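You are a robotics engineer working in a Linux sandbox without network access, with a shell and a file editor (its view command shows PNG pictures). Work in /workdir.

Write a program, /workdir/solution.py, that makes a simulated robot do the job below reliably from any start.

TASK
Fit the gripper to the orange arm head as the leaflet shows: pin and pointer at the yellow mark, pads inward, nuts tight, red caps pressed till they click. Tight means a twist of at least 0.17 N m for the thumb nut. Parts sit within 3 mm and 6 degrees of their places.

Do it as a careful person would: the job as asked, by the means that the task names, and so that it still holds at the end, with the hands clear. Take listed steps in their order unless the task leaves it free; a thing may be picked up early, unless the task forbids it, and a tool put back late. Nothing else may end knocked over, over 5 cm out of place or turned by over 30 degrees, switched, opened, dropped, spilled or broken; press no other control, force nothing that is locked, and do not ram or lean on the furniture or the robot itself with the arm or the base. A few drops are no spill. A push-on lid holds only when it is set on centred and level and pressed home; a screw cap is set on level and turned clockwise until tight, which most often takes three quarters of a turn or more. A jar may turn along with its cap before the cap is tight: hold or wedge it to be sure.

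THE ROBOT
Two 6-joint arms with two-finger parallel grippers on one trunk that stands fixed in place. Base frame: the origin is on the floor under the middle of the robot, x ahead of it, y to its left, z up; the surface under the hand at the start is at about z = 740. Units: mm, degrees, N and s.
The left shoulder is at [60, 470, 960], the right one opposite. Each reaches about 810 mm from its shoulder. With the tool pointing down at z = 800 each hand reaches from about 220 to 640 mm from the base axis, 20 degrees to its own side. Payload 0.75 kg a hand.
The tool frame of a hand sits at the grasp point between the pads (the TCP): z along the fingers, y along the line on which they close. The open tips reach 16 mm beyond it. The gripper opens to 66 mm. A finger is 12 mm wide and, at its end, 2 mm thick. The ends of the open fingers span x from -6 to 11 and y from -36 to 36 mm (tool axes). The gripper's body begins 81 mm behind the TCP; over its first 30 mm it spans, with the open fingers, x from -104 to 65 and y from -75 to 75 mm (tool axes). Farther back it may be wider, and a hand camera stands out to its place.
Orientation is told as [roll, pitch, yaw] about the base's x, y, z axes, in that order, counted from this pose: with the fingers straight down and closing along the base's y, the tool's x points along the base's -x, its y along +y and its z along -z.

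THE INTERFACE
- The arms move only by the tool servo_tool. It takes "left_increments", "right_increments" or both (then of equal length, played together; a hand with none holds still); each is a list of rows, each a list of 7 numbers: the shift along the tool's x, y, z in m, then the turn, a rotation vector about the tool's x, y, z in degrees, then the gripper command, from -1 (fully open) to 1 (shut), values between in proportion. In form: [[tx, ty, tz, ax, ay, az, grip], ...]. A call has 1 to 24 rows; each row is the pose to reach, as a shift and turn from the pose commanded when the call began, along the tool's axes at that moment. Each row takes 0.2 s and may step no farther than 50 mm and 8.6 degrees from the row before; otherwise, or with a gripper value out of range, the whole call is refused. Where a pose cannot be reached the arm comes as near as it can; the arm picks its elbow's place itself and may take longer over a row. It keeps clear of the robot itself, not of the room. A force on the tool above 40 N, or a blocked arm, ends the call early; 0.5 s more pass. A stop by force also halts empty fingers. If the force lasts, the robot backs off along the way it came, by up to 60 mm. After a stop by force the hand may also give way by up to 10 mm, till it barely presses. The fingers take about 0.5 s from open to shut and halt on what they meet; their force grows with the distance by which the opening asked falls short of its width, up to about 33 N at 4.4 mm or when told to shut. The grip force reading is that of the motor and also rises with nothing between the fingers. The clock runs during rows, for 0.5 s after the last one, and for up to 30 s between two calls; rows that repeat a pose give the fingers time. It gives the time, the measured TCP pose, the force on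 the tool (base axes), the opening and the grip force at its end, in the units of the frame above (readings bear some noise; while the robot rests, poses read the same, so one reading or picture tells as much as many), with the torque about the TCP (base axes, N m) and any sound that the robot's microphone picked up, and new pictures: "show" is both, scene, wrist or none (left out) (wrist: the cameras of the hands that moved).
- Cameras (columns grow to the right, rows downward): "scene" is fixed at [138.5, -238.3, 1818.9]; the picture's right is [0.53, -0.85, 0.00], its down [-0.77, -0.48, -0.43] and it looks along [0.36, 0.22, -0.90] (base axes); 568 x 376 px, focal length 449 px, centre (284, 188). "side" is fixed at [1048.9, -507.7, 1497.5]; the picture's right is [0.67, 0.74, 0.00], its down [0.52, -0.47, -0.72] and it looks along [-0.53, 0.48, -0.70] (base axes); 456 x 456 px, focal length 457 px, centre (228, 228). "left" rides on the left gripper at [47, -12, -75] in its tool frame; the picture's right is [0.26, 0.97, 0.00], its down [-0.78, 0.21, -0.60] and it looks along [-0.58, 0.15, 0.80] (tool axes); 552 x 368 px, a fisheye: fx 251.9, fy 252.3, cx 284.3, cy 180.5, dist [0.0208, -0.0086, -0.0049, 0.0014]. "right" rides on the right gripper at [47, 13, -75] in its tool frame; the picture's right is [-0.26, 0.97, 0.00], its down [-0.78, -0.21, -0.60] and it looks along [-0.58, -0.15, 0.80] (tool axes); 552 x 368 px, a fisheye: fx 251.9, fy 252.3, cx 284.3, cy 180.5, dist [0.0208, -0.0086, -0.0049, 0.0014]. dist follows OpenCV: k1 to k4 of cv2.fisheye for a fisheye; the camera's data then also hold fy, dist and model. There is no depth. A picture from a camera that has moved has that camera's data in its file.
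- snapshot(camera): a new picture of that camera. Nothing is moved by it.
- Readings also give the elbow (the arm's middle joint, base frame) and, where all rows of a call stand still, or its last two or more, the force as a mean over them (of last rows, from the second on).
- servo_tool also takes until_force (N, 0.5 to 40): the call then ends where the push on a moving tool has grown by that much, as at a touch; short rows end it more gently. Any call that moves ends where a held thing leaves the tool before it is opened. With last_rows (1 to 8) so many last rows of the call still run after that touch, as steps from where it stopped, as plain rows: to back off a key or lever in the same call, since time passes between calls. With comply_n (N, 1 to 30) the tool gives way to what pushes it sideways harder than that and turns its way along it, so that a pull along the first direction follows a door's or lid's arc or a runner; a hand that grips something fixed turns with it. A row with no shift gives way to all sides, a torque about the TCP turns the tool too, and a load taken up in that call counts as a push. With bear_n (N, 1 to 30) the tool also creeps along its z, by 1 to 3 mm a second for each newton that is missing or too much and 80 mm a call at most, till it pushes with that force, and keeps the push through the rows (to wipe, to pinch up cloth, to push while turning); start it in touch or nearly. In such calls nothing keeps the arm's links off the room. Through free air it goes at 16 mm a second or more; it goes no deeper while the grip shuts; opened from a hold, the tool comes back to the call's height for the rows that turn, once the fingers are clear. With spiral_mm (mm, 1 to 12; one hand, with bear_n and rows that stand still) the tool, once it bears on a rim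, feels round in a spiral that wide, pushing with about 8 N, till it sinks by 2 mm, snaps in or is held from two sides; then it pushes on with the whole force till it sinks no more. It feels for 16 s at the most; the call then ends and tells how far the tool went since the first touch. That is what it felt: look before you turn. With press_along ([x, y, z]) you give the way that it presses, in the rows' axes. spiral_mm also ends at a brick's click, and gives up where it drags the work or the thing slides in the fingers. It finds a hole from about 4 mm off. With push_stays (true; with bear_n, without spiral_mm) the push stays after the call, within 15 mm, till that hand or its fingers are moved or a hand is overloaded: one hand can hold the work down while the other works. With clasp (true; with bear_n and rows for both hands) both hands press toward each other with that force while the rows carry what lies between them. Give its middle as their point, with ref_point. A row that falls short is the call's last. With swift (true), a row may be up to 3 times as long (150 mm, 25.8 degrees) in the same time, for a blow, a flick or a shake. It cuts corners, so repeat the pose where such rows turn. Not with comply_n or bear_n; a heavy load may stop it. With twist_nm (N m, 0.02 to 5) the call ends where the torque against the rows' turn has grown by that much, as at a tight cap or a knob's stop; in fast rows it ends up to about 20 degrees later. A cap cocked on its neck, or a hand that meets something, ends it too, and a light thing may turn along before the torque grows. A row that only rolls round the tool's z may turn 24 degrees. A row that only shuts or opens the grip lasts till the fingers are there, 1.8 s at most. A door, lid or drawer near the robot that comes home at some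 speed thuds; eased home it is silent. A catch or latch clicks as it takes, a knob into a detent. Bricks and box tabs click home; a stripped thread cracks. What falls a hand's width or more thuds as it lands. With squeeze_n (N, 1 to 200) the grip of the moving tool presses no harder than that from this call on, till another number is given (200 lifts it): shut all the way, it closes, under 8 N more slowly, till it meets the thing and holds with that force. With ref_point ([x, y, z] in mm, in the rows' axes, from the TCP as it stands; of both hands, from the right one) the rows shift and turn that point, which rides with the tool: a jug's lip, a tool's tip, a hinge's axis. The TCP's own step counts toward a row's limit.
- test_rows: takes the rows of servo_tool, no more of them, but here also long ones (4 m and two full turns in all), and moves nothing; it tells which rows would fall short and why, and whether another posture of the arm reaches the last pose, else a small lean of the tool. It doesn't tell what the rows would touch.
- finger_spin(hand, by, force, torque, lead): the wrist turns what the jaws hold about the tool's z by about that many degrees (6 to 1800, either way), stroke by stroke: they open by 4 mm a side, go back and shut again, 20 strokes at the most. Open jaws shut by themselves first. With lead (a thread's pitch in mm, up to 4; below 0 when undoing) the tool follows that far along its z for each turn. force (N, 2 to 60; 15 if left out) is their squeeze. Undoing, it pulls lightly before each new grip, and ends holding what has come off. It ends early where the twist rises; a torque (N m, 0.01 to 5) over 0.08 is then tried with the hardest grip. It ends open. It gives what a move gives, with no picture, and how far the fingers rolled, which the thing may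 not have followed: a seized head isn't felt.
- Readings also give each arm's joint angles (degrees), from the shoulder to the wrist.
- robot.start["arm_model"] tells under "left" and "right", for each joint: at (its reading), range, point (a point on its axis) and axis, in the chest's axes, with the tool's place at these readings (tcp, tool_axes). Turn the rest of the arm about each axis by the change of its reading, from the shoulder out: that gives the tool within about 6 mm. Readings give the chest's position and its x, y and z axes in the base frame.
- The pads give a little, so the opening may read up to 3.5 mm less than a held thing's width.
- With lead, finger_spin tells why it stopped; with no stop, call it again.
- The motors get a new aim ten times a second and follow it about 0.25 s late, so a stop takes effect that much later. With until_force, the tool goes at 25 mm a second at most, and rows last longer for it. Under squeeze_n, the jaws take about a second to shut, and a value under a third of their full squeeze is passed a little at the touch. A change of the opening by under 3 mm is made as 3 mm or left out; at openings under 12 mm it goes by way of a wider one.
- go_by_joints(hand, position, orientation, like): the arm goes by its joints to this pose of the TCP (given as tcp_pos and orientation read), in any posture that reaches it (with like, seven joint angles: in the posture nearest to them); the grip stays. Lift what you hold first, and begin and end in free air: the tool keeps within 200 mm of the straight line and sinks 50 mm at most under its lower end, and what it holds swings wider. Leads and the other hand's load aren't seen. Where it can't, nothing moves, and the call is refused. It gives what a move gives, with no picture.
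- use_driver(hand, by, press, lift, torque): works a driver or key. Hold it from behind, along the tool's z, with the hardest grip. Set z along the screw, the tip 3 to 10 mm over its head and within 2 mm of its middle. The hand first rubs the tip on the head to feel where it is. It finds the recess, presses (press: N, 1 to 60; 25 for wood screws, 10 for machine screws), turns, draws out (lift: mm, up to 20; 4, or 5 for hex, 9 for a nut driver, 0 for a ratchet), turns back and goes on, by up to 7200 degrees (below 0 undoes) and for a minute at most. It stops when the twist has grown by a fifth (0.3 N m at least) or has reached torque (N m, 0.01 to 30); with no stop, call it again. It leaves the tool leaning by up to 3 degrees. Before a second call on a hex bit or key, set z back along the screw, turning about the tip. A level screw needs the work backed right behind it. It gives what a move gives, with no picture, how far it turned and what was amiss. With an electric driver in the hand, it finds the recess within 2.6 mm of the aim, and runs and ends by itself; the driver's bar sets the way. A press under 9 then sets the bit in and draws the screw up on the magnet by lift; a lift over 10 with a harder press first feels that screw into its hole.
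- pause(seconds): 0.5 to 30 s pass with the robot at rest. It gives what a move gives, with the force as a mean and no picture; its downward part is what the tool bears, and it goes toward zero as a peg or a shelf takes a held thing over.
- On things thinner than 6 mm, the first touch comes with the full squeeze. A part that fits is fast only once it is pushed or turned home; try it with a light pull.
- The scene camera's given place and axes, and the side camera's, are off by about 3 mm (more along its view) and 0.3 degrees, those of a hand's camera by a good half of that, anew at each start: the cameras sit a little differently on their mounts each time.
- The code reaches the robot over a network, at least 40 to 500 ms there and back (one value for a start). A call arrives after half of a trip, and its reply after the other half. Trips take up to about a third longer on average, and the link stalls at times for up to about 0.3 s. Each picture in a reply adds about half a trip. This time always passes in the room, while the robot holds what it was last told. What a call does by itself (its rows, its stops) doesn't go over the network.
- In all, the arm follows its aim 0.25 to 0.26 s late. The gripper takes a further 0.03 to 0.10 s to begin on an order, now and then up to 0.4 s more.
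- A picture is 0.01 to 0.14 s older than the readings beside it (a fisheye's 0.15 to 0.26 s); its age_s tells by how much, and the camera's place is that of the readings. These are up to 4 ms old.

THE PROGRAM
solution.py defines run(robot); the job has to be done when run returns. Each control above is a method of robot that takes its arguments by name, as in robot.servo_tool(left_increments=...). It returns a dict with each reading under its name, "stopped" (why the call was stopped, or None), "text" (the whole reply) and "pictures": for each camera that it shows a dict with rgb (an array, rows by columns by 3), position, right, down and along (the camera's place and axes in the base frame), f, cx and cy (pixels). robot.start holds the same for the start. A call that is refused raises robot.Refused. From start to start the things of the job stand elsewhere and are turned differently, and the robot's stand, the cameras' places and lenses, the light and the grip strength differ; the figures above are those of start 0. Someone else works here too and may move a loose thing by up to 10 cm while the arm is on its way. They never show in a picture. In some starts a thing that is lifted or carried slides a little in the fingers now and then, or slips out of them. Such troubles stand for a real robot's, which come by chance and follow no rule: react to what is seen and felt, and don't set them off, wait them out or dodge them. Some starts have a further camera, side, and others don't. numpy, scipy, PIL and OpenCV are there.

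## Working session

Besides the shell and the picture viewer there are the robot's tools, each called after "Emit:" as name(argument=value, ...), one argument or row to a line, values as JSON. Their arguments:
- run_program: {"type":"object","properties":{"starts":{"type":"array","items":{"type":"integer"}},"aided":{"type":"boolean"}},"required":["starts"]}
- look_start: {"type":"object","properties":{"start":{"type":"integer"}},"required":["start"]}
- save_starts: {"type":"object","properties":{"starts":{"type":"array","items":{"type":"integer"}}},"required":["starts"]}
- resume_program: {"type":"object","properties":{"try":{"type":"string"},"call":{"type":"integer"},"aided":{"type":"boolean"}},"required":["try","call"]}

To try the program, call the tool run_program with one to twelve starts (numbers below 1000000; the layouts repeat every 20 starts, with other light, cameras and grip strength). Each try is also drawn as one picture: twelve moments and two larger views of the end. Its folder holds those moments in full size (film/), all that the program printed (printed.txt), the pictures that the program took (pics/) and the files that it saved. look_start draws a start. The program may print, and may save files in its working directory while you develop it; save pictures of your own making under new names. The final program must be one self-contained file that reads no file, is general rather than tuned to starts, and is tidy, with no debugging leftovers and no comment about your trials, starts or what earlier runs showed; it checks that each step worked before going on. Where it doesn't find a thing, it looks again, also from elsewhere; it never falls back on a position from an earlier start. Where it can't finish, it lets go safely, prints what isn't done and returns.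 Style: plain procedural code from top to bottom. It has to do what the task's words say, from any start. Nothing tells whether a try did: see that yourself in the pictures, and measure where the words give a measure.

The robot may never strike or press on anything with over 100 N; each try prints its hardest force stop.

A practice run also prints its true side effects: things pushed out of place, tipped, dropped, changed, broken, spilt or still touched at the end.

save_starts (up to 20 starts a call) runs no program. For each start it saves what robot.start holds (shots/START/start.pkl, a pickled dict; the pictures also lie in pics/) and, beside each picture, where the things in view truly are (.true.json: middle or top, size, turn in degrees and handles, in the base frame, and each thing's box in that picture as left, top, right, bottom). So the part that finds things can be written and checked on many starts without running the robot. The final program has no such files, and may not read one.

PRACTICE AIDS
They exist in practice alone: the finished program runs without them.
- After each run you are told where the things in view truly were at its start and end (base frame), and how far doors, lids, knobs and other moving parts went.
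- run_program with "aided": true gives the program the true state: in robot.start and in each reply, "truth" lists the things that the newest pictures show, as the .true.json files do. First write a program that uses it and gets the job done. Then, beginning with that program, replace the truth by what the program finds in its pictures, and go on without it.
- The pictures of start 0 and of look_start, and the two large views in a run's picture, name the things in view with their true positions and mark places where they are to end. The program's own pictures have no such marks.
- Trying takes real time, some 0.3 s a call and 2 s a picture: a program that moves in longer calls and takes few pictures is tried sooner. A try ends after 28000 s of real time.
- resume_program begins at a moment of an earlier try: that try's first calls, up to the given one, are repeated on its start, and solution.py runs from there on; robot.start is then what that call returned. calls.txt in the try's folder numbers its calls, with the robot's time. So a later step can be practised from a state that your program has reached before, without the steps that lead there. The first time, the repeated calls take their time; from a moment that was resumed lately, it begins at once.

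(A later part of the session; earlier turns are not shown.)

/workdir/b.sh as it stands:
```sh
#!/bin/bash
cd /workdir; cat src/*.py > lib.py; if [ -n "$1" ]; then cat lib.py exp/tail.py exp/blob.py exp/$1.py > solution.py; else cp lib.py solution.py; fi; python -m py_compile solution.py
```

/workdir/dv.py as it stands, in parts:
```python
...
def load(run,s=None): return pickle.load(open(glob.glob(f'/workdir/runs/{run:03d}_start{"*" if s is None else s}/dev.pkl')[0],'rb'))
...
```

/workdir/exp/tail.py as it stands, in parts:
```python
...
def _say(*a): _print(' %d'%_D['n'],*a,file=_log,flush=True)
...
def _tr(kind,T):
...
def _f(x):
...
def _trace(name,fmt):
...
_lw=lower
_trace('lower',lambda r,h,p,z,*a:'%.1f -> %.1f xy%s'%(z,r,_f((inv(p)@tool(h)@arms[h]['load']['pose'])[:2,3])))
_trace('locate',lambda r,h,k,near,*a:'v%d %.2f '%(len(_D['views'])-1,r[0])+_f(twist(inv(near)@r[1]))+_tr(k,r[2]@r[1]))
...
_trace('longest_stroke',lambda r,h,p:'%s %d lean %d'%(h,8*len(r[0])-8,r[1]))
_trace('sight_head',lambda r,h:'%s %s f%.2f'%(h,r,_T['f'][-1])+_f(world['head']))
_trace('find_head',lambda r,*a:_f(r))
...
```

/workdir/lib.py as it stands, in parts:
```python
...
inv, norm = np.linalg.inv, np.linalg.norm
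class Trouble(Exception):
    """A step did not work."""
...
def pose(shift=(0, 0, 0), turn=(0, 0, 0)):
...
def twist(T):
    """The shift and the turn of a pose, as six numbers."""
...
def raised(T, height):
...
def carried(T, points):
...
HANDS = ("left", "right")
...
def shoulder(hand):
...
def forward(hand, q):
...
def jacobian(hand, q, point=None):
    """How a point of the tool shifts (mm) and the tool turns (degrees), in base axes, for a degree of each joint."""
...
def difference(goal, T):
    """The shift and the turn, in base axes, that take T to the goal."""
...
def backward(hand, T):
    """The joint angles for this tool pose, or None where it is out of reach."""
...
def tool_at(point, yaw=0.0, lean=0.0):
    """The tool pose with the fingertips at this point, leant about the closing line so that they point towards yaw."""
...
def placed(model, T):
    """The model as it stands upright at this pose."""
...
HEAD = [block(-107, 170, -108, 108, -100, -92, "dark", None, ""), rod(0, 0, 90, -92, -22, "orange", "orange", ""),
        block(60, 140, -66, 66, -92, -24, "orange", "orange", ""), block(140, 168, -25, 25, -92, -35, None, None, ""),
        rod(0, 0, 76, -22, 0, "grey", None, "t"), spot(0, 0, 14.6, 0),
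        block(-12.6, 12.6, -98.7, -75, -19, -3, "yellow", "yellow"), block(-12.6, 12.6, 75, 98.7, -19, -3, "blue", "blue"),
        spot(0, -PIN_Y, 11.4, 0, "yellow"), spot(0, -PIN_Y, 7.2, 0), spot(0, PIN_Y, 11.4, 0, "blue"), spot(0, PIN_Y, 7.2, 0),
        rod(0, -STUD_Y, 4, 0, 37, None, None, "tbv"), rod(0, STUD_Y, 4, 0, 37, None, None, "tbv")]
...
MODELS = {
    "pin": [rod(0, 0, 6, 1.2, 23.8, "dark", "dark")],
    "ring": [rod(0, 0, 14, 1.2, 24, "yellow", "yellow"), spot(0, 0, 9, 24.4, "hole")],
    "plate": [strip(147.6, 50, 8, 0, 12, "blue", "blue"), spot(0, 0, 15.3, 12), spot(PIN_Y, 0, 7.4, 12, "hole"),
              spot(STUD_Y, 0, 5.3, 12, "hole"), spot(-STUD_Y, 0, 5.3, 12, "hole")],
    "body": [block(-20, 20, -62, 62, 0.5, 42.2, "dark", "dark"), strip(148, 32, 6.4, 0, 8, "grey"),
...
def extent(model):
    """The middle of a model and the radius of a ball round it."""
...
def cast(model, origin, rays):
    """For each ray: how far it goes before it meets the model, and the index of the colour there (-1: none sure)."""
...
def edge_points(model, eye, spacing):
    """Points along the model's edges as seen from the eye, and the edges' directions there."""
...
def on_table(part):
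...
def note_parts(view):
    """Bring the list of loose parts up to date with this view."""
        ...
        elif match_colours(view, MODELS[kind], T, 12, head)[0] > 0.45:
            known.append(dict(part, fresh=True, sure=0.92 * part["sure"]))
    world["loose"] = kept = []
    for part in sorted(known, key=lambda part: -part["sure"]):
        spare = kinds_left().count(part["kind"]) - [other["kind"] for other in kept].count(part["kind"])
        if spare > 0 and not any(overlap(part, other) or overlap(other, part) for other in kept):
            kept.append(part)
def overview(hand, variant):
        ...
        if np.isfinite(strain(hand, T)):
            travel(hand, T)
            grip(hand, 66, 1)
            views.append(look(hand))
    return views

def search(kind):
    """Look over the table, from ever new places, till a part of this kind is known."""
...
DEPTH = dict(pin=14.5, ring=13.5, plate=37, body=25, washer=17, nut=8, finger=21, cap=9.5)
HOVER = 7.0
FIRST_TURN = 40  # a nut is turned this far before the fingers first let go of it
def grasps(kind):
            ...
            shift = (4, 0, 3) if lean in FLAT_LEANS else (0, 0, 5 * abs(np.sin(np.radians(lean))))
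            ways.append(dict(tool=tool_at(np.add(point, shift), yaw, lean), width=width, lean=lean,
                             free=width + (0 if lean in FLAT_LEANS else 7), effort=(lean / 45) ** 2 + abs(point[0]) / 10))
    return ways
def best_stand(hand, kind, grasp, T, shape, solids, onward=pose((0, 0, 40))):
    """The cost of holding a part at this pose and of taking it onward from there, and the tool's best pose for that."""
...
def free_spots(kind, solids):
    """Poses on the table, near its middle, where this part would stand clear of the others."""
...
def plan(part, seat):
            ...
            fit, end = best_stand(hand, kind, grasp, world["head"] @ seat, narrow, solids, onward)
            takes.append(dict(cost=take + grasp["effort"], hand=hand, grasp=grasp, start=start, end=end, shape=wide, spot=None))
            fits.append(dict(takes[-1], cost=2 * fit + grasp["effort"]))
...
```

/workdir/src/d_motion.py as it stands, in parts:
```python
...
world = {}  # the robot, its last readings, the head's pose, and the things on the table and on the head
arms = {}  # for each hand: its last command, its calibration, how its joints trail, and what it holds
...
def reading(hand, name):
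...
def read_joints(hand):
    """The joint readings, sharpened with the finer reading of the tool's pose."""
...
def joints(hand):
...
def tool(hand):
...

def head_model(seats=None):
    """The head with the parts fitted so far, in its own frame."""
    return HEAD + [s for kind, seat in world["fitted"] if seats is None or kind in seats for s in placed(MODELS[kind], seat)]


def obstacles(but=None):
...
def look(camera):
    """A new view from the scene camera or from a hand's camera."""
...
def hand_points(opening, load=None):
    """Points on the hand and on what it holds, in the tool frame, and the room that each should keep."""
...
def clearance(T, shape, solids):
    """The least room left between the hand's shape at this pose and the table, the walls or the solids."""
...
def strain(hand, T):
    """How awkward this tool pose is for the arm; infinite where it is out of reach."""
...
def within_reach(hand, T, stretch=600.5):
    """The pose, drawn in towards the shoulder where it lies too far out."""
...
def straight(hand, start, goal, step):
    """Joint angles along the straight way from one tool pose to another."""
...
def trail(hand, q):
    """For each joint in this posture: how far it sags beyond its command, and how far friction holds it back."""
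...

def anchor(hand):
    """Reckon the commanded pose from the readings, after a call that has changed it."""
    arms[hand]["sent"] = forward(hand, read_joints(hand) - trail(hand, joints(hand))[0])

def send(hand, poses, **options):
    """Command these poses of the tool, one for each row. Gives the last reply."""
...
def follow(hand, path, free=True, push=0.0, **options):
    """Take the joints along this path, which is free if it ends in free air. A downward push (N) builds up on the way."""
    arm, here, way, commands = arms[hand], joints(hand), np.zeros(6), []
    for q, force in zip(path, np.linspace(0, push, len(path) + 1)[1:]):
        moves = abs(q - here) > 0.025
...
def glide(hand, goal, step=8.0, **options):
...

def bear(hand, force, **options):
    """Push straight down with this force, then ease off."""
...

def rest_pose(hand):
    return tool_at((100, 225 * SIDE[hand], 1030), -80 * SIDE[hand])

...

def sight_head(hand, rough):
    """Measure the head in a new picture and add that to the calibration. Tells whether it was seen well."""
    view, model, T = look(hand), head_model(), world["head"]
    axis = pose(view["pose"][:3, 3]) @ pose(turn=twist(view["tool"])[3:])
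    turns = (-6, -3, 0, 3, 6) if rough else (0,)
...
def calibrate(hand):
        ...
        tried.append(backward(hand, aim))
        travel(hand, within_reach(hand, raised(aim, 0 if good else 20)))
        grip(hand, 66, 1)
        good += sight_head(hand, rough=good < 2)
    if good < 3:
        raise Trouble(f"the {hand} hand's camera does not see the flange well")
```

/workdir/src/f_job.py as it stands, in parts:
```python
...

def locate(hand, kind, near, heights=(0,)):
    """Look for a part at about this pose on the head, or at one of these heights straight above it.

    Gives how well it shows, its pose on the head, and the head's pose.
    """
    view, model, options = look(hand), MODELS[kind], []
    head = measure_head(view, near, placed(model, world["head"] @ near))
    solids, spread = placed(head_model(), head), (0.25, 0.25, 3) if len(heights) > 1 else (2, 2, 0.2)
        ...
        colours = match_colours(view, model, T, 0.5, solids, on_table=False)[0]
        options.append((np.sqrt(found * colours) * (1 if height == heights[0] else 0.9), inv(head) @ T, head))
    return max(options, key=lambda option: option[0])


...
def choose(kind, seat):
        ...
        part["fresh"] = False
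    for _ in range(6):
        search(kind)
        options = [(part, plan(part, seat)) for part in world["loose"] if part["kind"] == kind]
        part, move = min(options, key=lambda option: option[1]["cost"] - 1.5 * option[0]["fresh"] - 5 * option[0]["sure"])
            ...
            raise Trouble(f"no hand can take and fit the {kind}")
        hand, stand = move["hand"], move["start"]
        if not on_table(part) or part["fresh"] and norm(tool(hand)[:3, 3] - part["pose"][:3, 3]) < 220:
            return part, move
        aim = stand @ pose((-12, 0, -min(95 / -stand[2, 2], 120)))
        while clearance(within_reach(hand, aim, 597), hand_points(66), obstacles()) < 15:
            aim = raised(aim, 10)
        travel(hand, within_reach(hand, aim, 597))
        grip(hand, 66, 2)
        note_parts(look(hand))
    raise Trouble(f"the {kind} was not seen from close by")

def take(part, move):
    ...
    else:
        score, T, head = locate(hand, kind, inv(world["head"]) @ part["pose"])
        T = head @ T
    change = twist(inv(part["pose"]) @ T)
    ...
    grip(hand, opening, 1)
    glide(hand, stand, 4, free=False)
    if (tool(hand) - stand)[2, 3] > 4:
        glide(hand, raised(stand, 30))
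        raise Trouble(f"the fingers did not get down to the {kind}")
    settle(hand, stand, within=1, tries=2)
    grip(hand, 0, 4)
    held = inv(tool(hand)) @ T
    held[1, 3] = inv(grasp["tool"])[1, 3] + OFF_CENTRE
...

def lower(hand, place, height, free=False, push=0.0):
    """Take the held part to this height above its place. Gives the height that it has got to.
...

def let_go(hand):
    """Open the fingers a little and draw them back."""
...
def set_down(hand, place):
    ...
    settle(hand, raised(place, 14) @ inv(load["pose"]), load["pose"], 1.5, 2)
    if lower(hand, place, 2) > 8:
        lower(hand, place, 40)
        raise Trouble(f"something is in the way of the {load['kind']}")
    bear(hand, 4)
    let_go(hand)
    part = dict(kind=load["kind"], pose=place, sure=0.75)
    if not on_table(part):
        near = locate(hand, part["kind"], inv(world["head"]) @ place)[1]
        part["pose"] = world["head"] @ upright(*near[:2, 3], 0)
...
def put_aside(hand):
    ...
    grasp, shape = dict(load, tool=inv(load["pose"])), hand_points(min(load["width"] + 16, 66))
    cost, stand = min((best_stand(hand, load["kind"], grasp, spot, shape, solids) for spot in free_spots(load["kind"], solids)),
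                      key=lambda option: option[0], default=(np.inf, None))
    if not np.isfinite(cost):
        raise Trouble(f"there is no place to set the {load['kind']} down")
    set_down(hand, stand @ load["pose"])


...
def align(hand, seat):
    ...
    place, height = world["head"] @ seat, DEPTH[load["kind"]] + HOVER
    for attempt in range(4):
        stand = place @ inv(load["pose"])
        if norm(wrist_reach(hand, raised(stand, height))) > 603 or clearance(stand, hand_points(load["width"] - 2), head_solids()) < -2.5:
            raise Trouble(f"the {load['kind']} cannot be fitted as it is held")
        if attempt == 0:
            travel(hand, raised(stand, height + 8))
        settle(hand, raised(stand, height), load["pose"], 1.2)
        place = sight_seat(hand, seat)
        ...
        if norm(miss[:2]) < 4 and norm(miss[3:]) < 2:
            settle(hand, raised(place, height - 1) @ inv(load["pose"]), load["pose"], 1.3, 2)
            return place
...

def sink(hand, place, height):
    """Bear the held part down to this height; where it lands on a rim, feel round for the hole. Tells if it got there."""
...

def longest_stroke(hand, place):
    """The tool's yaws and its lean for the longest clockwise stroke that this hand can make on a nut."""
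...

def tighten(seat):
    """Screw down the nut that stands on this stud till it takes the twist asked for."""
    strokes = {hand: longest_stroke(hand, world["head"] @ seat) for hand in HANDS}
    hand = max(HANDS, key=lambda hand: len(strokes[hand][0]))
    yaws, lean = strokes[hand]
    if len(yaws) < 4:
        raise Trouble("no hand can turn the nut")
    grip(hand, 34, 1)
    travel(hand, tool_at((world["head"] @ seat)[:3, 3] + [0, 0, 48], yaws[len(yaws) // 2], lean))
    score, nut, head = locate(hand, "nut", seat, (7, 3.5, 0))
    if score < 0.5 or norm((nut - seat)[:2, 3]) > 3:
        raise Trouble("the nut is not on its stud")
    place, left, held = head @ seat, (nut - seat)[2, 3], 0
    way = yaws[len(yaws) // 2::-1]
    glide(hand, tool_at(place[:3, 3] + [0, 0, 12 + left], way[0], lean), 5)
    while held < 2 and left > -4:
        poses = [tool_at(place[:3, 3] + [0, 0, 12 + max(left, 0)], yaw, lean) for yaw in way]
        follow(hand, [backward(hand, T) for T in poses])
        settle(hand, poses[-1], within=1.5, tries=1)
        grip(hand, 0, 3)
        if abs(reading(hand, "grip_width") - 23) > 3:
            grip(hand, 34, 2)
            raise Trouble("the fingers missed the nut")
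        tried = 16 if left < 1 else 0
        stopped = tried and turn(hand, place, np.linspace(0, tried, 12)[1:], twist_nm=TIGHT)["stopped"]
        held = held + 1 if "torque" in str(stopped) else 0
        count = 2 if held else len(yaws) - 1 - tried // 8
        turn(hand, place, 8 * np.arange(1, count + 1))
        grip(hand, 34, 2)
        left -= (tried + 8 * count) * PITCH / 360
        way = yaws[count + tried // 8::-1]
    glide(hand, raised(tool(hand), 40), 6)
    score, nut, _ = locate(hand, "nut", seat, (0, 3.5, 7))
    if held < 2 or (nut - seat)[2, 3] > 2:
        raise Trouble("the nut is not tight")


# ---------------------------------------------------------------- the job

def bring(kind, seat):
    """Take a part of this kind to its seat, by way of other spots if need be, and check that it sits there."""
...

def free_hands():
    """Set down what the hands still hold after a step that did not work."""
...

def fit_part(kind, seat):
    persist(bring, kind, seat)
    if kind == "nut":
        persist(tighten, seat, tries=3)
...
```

```bash
cd /workdir && python - <<'EOF'
p='src/d_motion.py'; s=open(p).read()
s=s.replace('''    """Take the joints along this path, which is free if it ends in free air. A downward push (N) builds up on the way."""
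''','''    """Take the joints along this path, which is free if it ends in free air, with a downward push (N) for all or each row."""
''')
s=s.replace("zip(path, np.linspace(0, push, len(path) + 1)[1:])","zip(path, np.broadcast_to(push, len(path)))")
a=s.index('def bear('); b=s.index('def rest_pose(')
s=s[:a]+s[b:]
a=s.index('def anchor('); b=s.index('def send(')
s=s[:a]+s[b:]
s=s.replace('''            anchor(hand)
''','''            arm["sent"] = forward(hand, read_joints(hand) - trail(hand, joints(hand))[0])
''')
s=s.replace('''def head_model(seats=None):
    """The head with the parts fitted so far, in its own frame."""
    return HEAD + [s for kind, seat in world["fitted"] if seats is None or kind in seats for s in placed(MODELS[kind], seat)]
''','''def head_model():
    """The head with the parts fitted so far, in its own frame."""
    return HEAD + [s for kind, seat in world["fitted"] for s in placed(MODELS[kind], seat)]
''')
s=s.replace('''def rest_pose(hand):
''','''def vantages(hand, kind, T, distance, solids):
    """Tool poses from which this hand's camera sees a part at this pose well, best first and well apart."""
    middle = carried(T, extent(MODELS[kind])[0])
    outline = carried(T, edge_points(MODELS[kind], np.array([1.0, 0, 0]), 8)[0]) + [0, 0, 1]
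    heading, shape, options, chosen = np.degrees(np.arctan2(*(middle - shoulder(hand))[1::-1])), hand_points(66), [], []
    for yaw, lean, more in itertools.product(range(-75, 76, 25), (-30, -10, 10, 25, 40, 55), (0, 30, 70)):
        stand = tool_at(middle, heading + yaw, lean) @ pose((0.25 * (distance + more), 0, -distance - more))
        if np.isfinite(strain(hand, stand)) and clearance(stand, shape, solids) > 15:
            eye = (stand @ arms[hand]["mount"])[:3, 3]
            hidden = (cast(solids, eye, outline - eye)[0] < 1).mean()
            options.append((0.4 * strain(hand, stand) + 8 * hidden + more / 40 + (lean / 50) ** 2, stand, eye))
    for _, stand, eye in sorted(options, key=lambda option: option[0]):
        if all(norm(eye - other) > 90 for _, other in chosen):
            chosen.append((stand, eye))
    return [stand for stand, _ in chosen]


def look_from(hand, stand):
    travel(hand, stand)
    grip(hand, 66, 2)
    return look(hand)


def rest_pose(hand):
''')
s=s.replace('''        travel(hand, within_reach(hand, raised(aim, 0 if good else 20)))
        grip(hand, 66, 1)
        good += sight_head(hand, rough=good < 2)
''','''        good += sight_head(hand, look_from(hand, within_reach(hand, raised(aim, 0 if good else 20))), rough=good < 2)
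''')
s=s.replace('''def sight_head(hand, rough):
    """Measure the head in a new picture and add that to the calibration. Tells whether it was seen well."""
    view, model, T = look(hand), head_model(), world["head"]
''','''def sight_head(hand, view, rough):
    """Measure the head in this view and add that to the calibration. Tells whether it was seen well."""
    model, T = head_model(), world["head"]
''')
open(p,'w').write(s)

p='src/e_plan.py'; s=open(p).read()
s=s.replace('''            travel(hand, T)
            grip(hand, 66, 1)
            views.append(look(hand))
''','''            views.append(look_from(hand, T))
''')
s=s.replace('''            known.append(dict(part, fresh=True, sure=0.92 * part["sure"]))
''','''            known.append(dict(part, fresh=True, sure=0.8 * part["sure"]))
''')
s=s.replace("if spare > 0 and not any(","if spare > 0 and part[\"sure\"] > 0.25 and not any(")
s=s.replace('''            takes.append(dict(cost=take + grasp["effort"], hand=hand,''','''            take += grasp["effort"] + 1.5 * world["tried"].count((hand, grasp["name"]))
            takes.append(dict(cost=take, hand=hand,''')
s=s.replace('''width=width, lean=lean,
''','''width=width, lean=lean, name=(point, yaw, lean),
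''')
open(p,'w').write(s)

p='src/f_job.py'; s=open(p).read()
s=s.replace('''def locate(hand, kind, near, heights=(0,)):
    """Look for a part at about this pose on the head, or at one of these heights straight above it.

    Gives how well it shows, its pose on the head, and the head's pose.
    """
    view, model, options = look(hand), MODELS[kind], []
''','''def locate(view, kind, near, heights=(0,)):
    """Look for a part at about this pose on the head, or at one of these heights straight above it.

    Gives how well it shows, its pose on the head, and the head's pose.
    """
    model, options = MODELS[kind], []
''')
s=s.replace('''        options.append((np.sqrt(found * colours) * (1 if height == heights[0] else 0.9), inv(head) @ T, head))
    return max(options, key=lambda option: option[0])
''','''        score = found * min(colours / 0.55, 1) * (1 if height == heights[0] else 0.9)
        options.append((score, inv(head) @ T, head))
    return max(options, key=lambda option: option[0])


def inspect(hand, kind, seat, heights):
    """Look at a seat from where the hand is and, till the part shows clearly there, from other places. Gives as locate."""
    best = locate(look(hand), kind, seat, heights)
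    if best[0] < 0.68:
        for stand in vantages(hand, kind, world["head"] @ seat, 50 + extent(MODELS[kind])[1], obstacles())[:3]:
            best = max(best, locate(look_from(hand, stand), kind, seat, heights), key=lambda option: option[0])
            if best[0] >= 0.68:
                break
    return best
''')
s=s.replace('''        hand, stand = move["hand"], move["start"]
        if not on_table(part) or part["fresh"] and norm(tool(hand)[:3, 3] - part["pose"][:3, 3]) < 220:
            return part, move
        aim = stand @ pose((-12, 0, -min(95 / -stand[2, 2], 120)))
        while clearance(within_reach(hand, aim, 597), hand_points(66), obstacles()) < 15:
            aim = raised(aim, 10)
        travel(hand, within_reach(hand, aim, 597))
        grip(hand, 66, 2)
        note_parts(look(hand))
''','''        hand = move["hand"]
        if not on_table(part) or part["fresh"] and norm(tool(hand)[:3, 3] - part["pose"][:3, 3]) < 250:
            return part, move
        stands = vantages(hand, kind, part["pose"], 75 + 0.7 * extent(MODELS[kind])[1], obstacles(part))
        if not stands:
            return part, move
        note_parts(look_from(hand, stands[attempt // 2 % len(stands)]))
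''')
s=s.replace('''    for _ in range(6):
        search(kind)
''','''    for attempt in range(7):
        search(kind)
''')
s=s.replace('''        score, T, head = locate(hand, kind, inv(world["head"]) @ part["pose"])
''','''        score, T, head = locate(look(hand), kind, inv(world["head"]) @ part["pose"])
''')
s=s.replace('''    glide(hand, stand, 4, free=False)
    if (tool(hand) - stand)[2, 3] > 4:
        glide(hand, raised(stand, 30))
        raise Trouble(f"the fingers did not get down to the {kind}")
    settle(hand, stand, within=1, tries=2)
''','''    glide(hand, stand, 4, free=False)
    if (tool(hand) - stand)[2, 3] < 7:
        settle(hand, stand, within=1.1, tries=3)
    if (tool(hand) - stand)[2, 3] > 4:
        glide(hand, raised(stand, 30))
        raise Trouble(f"the fingers did not get down to the {kind}")
''')
a=s.index('def lower('); b=s.index('def let_go(')
s=s[:a]+'''def lower(hand, place, height, push=None):
    """Take the held part to this height above its place, and push down there. Gives the height that it has got to.

    The arm only moves up or down. The wrist, which has the least friction, makes up for what the part is off to the side.
    Without a push, the move is taken to end in free air.
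    """
    start, level = tool(hand), [0, 1, 5]
    held = start @ arms[hand]["load"]["pose"]
    miss, J = difference(raised(place, height), held), jacobian(hand, joints(hand), held[:3, 3])[:, 3:]
    trim = 0.7 * np.linalg.solve(J[level].T @ J[level] + 0.4 * np.eye(3), J[level].T @ miss[level])
    path = [q + np.r_[0, 0, 0, trim] for q in straight(hand, start, raised(start, miss[2] - J[2] @ trim), 2.0)]
    forces = list(np.linspace(0, push, 4 + int(push / 4))) if push else []
    follow(hand, path + path[-1:] * len(forces), push is None, [0] * len(path) + forces)
    if not holding(hand):
        raise Trouble(f"the {arms[hand]['load']['kind']} has left the fingers")
    return height_above(hand, place)


'''+s[b:]
s=s.replace('''    if lower(hand, place, 2) > 8:
        lower(hand, place, 40)
        raise Trouble(f"something is in the way of the {load['kind']}")
    bear(hand, 4)
    let_go(hand)
''','''    lower(hand, place, 6)
    if lower(hand, place, -1, 1.5) > 6:
        lower(hand, place, 40, 0)
        raise Trouble(f"something is in the way of the {load['kind']}")
    let_go(hand)
''')
s=s.replace('near = locate(hand, part["kind"],','near = locate(look(hand), part["kind"],')
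s=s.replace('''    cost, stand = min((best_stand(hand, load["kind"], grasp, spot, shape, solids) for spot in free_spots(load["kind"], solids)),
                      key=lambda option: option[0], default=(np.inf, None))
    if not np.isfinite(cost):
        raise Trouble(f"there is no place to set the {load['kind']} down")
    set_down(hand, stand @ load["pose"])
''','''    for height in (0, 2.5, 5):
        cost, stand = min((best_stand(hand, load["kind"], grasp, raised(spot, height), shape, solids)
                           for spot in free_spots(load["kind"], solids)), key=lambda option: option[0], default=(np.inf, None))
        if np.isfinite(cost):
            return set_down(hand, raised(stand @ load["pose"], -height))
    raise Trouble(f"there is no place to set the {load['kind']} down")
''')
a=s.index('def sink('); b=s.index('def longest_stroke(')
s=s[:a]+'''def off_centre(hand, place):
    return norm((tool(hand) @ arms[hand]["load"]["pose"] - place)[:2, 3])


def enter(hand, place):
    """Lower the held part onto its seat and push lightly. Tells whether it has gone in; a nut, whether its thread has taken."""
    kind = arms[hand]["load"]["kind"]
    depth = DEPTH[kind]
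    for _ in range(3):
        lower(hand, place, min(height_above(hand, place) - 0.5, depth + 3))
        if off_centre(hand, place) < 1 or height_above(hand, place) < depth + 2:
            break
    height = lower(hand, place, depth - 2, 2.5)
    if kind == "nut":
        return off_centre(hand, place) < 1.7 and start_thread(hand, place)
    if height > depth - 4.5:
        height = lower(hand, place, height - 1.5, 4)
    return height < depth - 4


def slide_home(hand, place):
    """Take a part that has gone in down to its seat, pushing a little harder where it sticks. Tells whether it got there."""
    height, push = height_above(hand, place), 2
    while height > 1.5 and push < 9:
        before, height = height, lower(hand, place, max(height - 9, -1), push)
        push += 2 * (before - height < 1.5)
    return lower(hand, place, height, 0) < 4


def press_home(hand, place):
    """Press the held cap down, ever harder, then ease off. Tells whether it clicked."""
    for force in (6, 12, 16, 21, 27):
        if not world["clicked"]:
            lower(hand, place, height_above(hand, place) - 1, force)
    lower(hand, place, height_above(hand, place), 0)
    return world["clicked"]


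def insert(hand, seat):
    """Put the held part into its seat; a nut only onto its stud. Where it lands on the rim, lift it and try again nearby."""
    kind, world["clicked"] = arms[hand]["load"]["kind"], False
    for aim in [(0, 0)] * 3 + [(1, 0), (-1, 0), (0, 1), (0, -1), (0, 0), (-1.6, -1), (1.6, 1), (1.6, -1), (-1.6, 1)]:
        place = pose((*aim, 0)) @ align(hand, seat)
        if enter(hand, place):
            if kind == "nut" or (press_home if kind == "cap" else slide_home)(hand, place):
                return
        lower(hand, tool(hand) @ arms[hand]["load"]["pose"], DEPTH[kind] + HOVER - height_above(hand, place), 0)
    raise Trouble(f"the {kind} does not go into its seat")


# ---------------------------------------------------------------- turning a nut
# The tool leans, so it swings round the stud's axis, stroke by stroke. Once the nut is tight, the fingers slip on it.

PITCH = 1.25
TIGHT = 0.18  # N m, over what the strokes on the running nut take


def turn(hand, place, angle, push=0.0):
    """Swing the tool clockwise round the stud, following the thread. Gives the twist that it holds at the end."""
    T, axis = tool(hand), pose(place[:3, 3])
    poses = [axis @ pose((0, 0, -step * PITCH / 360), (0, 0, -step)) @ inv(axis) @ T for step in range(8, angle + 1, 8)]
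    follow(hand, [backward(hand, within_reach(hand, T, 603)) for T in poses], False, push)
    return reading(hand, "torque")[2]


def start_thread(hand, place):
    """Give the held nut its first turn, and try it with a light pull. Tells whether it stays on its stud."""
    turn(hand, place, FIRST_TURN, 2)
    start = tool(hand)
    glide(hand, raised(start, 4), 2, free=False, push=-3)
    if (tool(hand) - start)[2, 3] > 2.5 and holding(hand):
        return False
    glide(hand, start, free=False)
    return True


'''+s[b:]
a=s.index('def tighten('); b=s.index('def free_hands(')
s=s[:a]+'''def tighten(seat):
    """Screw down the nut that stands on this stud till it takes the twist asked for."""
    strokes = {hand: longest_stroke(hand, world["head"] @ seat) for hand in HANDS}
    hand = max(HANDS, key=lambda hand: len(strokes[hand][0]))
    yaws, lean = strokes[hand]
    if len(yaws) < 4:
        raise Trouble("no hand can turn the nut")
    above = tool_at((world["head"] @ seat)[:3, 3] + [0, 0, 48], yaws[len(yaws) // 2], lean)
    grip(hand, 34, 1)
    travel(hand, above)
    score, nut, head = locate(look(hand), "nut", seat, (7, 3.5, 0))
    place, left = (head, np.clip((nut - seat)[2, 3], 0, 8)) if score > 0.55 else (world["head"], 7)
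    place, way, twists, tight = place @ seat, yaws[len(yaws) // 2::-1], [], 0
    glide(hand, tool_at(place[:3, 3] + [0, 0, 12 + left], way[0], lean), 5)
    while tight < 2 and left > -4:
        poses = [tool_at(place[:3, 3] + [0, 0, 12 + max(left, 0)], yaw, lean) for yaw in way]
        follow(hand, [backward(hand, T) for T in poses])
        settle(hand, poses[-1], within=1.5, tries=2)
        grip(hand, 0, 3)
        if abs(reading(hand, "grip_width") - 23) > 3:
            break
        twists.append(turn(hand, place, 8 * (len(yaws) - 1)))
        tight += left < 2.5 and twists[-1] > TIGHT + min(np.median(twists), 0.1)
        grip(hand, 34, 2)
        left, way = left - 8 * (len(yaws) - 1) * PITCH / 360, yaws[::-1]
    grip(hand, 34, 1)
    glide(hand, raised(tool(hand), 40), 6)
    score, nut, _ = inspect(hand, "nut", seat, (0, 3.5, 7))
    if not tight or score < 0.55 or (nut - seat)[2, 3] > 2:
        raise Trouble("the nut is not tight")


# ---------------------------------------------------------------- the job

def bring(kind, seat):
    """Take a part of this kind to its seat, by way of other spots if need be, and check that it sits there."""
    world["detours"] = 0
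    while True:
        part, move = choose(kind, seat)
        hand, place = move["hand"], move["end"] @ inv(move["grasp"]["tool"])
        world["tried"].append((hand, move["grasp"]["name"]))
        take(part, move)
        if move["spot"] is None:
            break
        set_down(hand, place)
        world["tried"].pop()
        world["detours"] += 1
    insert(hand, inv(world["head"]) @ place)
    let_go(hand)
    score, T, _ = inspect(hand, kind, seat, (7, 3.5) if kind == "nut" else np.arange(0, DEPTH[kind] + 2, 4))
    if score < 0.55:
        raise Trouble(f"the {kind} does not show in its seat")
    if kind != "nut" and norm((T - seat)[:3, 3]) > 3.5:
        world["loose"].append(dict(kind=kind, pose=world["head"] @ T, sure=1.0))
        raise Trouble(f"the {kind} is not down in its seat")


'''+s[b:]
s=s.replace('''def fit_part(kind, seat):
''','''def fit_part(kind, seat):
    world["tried"] = []
''')
s=s.replace('''        if attempt == 0:
            travel(hand, raised(stand, height + 8))
''','''        if off_centre(hand, place) > 8:
            travel(hand, raised(stand, height + 8))
''').replace('''    for attempt in range(4):
        stand = place @ inv(load["pose"])''','''    for _ in range(4):
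        stand = place @ inv(load["pose"])''')
s=s.replace('settle(hand, raised(stand, height), load["pose"], 1.2)','settle(hand, raised(stand, height), load["pose"], 1.8, 3)')
s=s.replace('settle(hand, raised(place, height - 1) @ inv(load["pose"]), load["pose"], 1.3, 2)','settle(hand, raised(place, height - 1) @ inv(load["pose"]), load["pose"], 1.6, 2)')
open(p,'w').write(s)

s=open('exp/tail.py').read()
import re
s=re.sub(r"_trace\('bear'.*\n","",s)
s=re.sub(r"_trace\('locate'.*\n","""_mc=match_colours
def match_colours(*a,**k):
    r=_mc(*a,**k); _T.setdefault('c',[]).append(r[0]); _T['c']=_T['c'][-20:]; return r
_lo=locate
def locate(v,k,near,heights=(0,)):
    r=_lo(v,k,near,heights); n=len(heights); _say('locate v%d %.2f '%(v['id'],r[0])+_f(twist(inv(near)@r[1])[:3]),'e',np.round(_T['f'][-n:][:4],2),'c',np.round(_T['c'][-n:][:4],2),_tr(k,r[2]@r[1])); return r
_trace('enter',lambda r,h,p:str(r)+' '+_tr(arms[h]['load']['kind'],p))
_trace('start_thread',lambda r,h,p:str(r))
""",s)
s=re.sub(r"_trace\('turn'.*\n","_trace('turn',lambda r,h,p,a,*b:'%d Mz%.2f w%.1f %s'%(a,r,reading(h,'grip_width'),_tr('nut',p)))\n",s)
s=s.replace("_trace('sight_head',lambda r,h:","_trace('sight_head',lambda r,h,v:")
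s=s.replace("lambda r,h,p,z,*a:'%.1f -> %.1f xy%s'%(z,r,","lambda r,h,p,z,*a:'%.1f %s -> %.1f xy%s'%(z,a,r,")
open('exp/tail.py','w').write(s)
EOF
./b.sh full; python -m pyflakes lib.py 2>/dev/null | head; grep -n "bear\|anchor" lib.py
```

```text
(no output)
```

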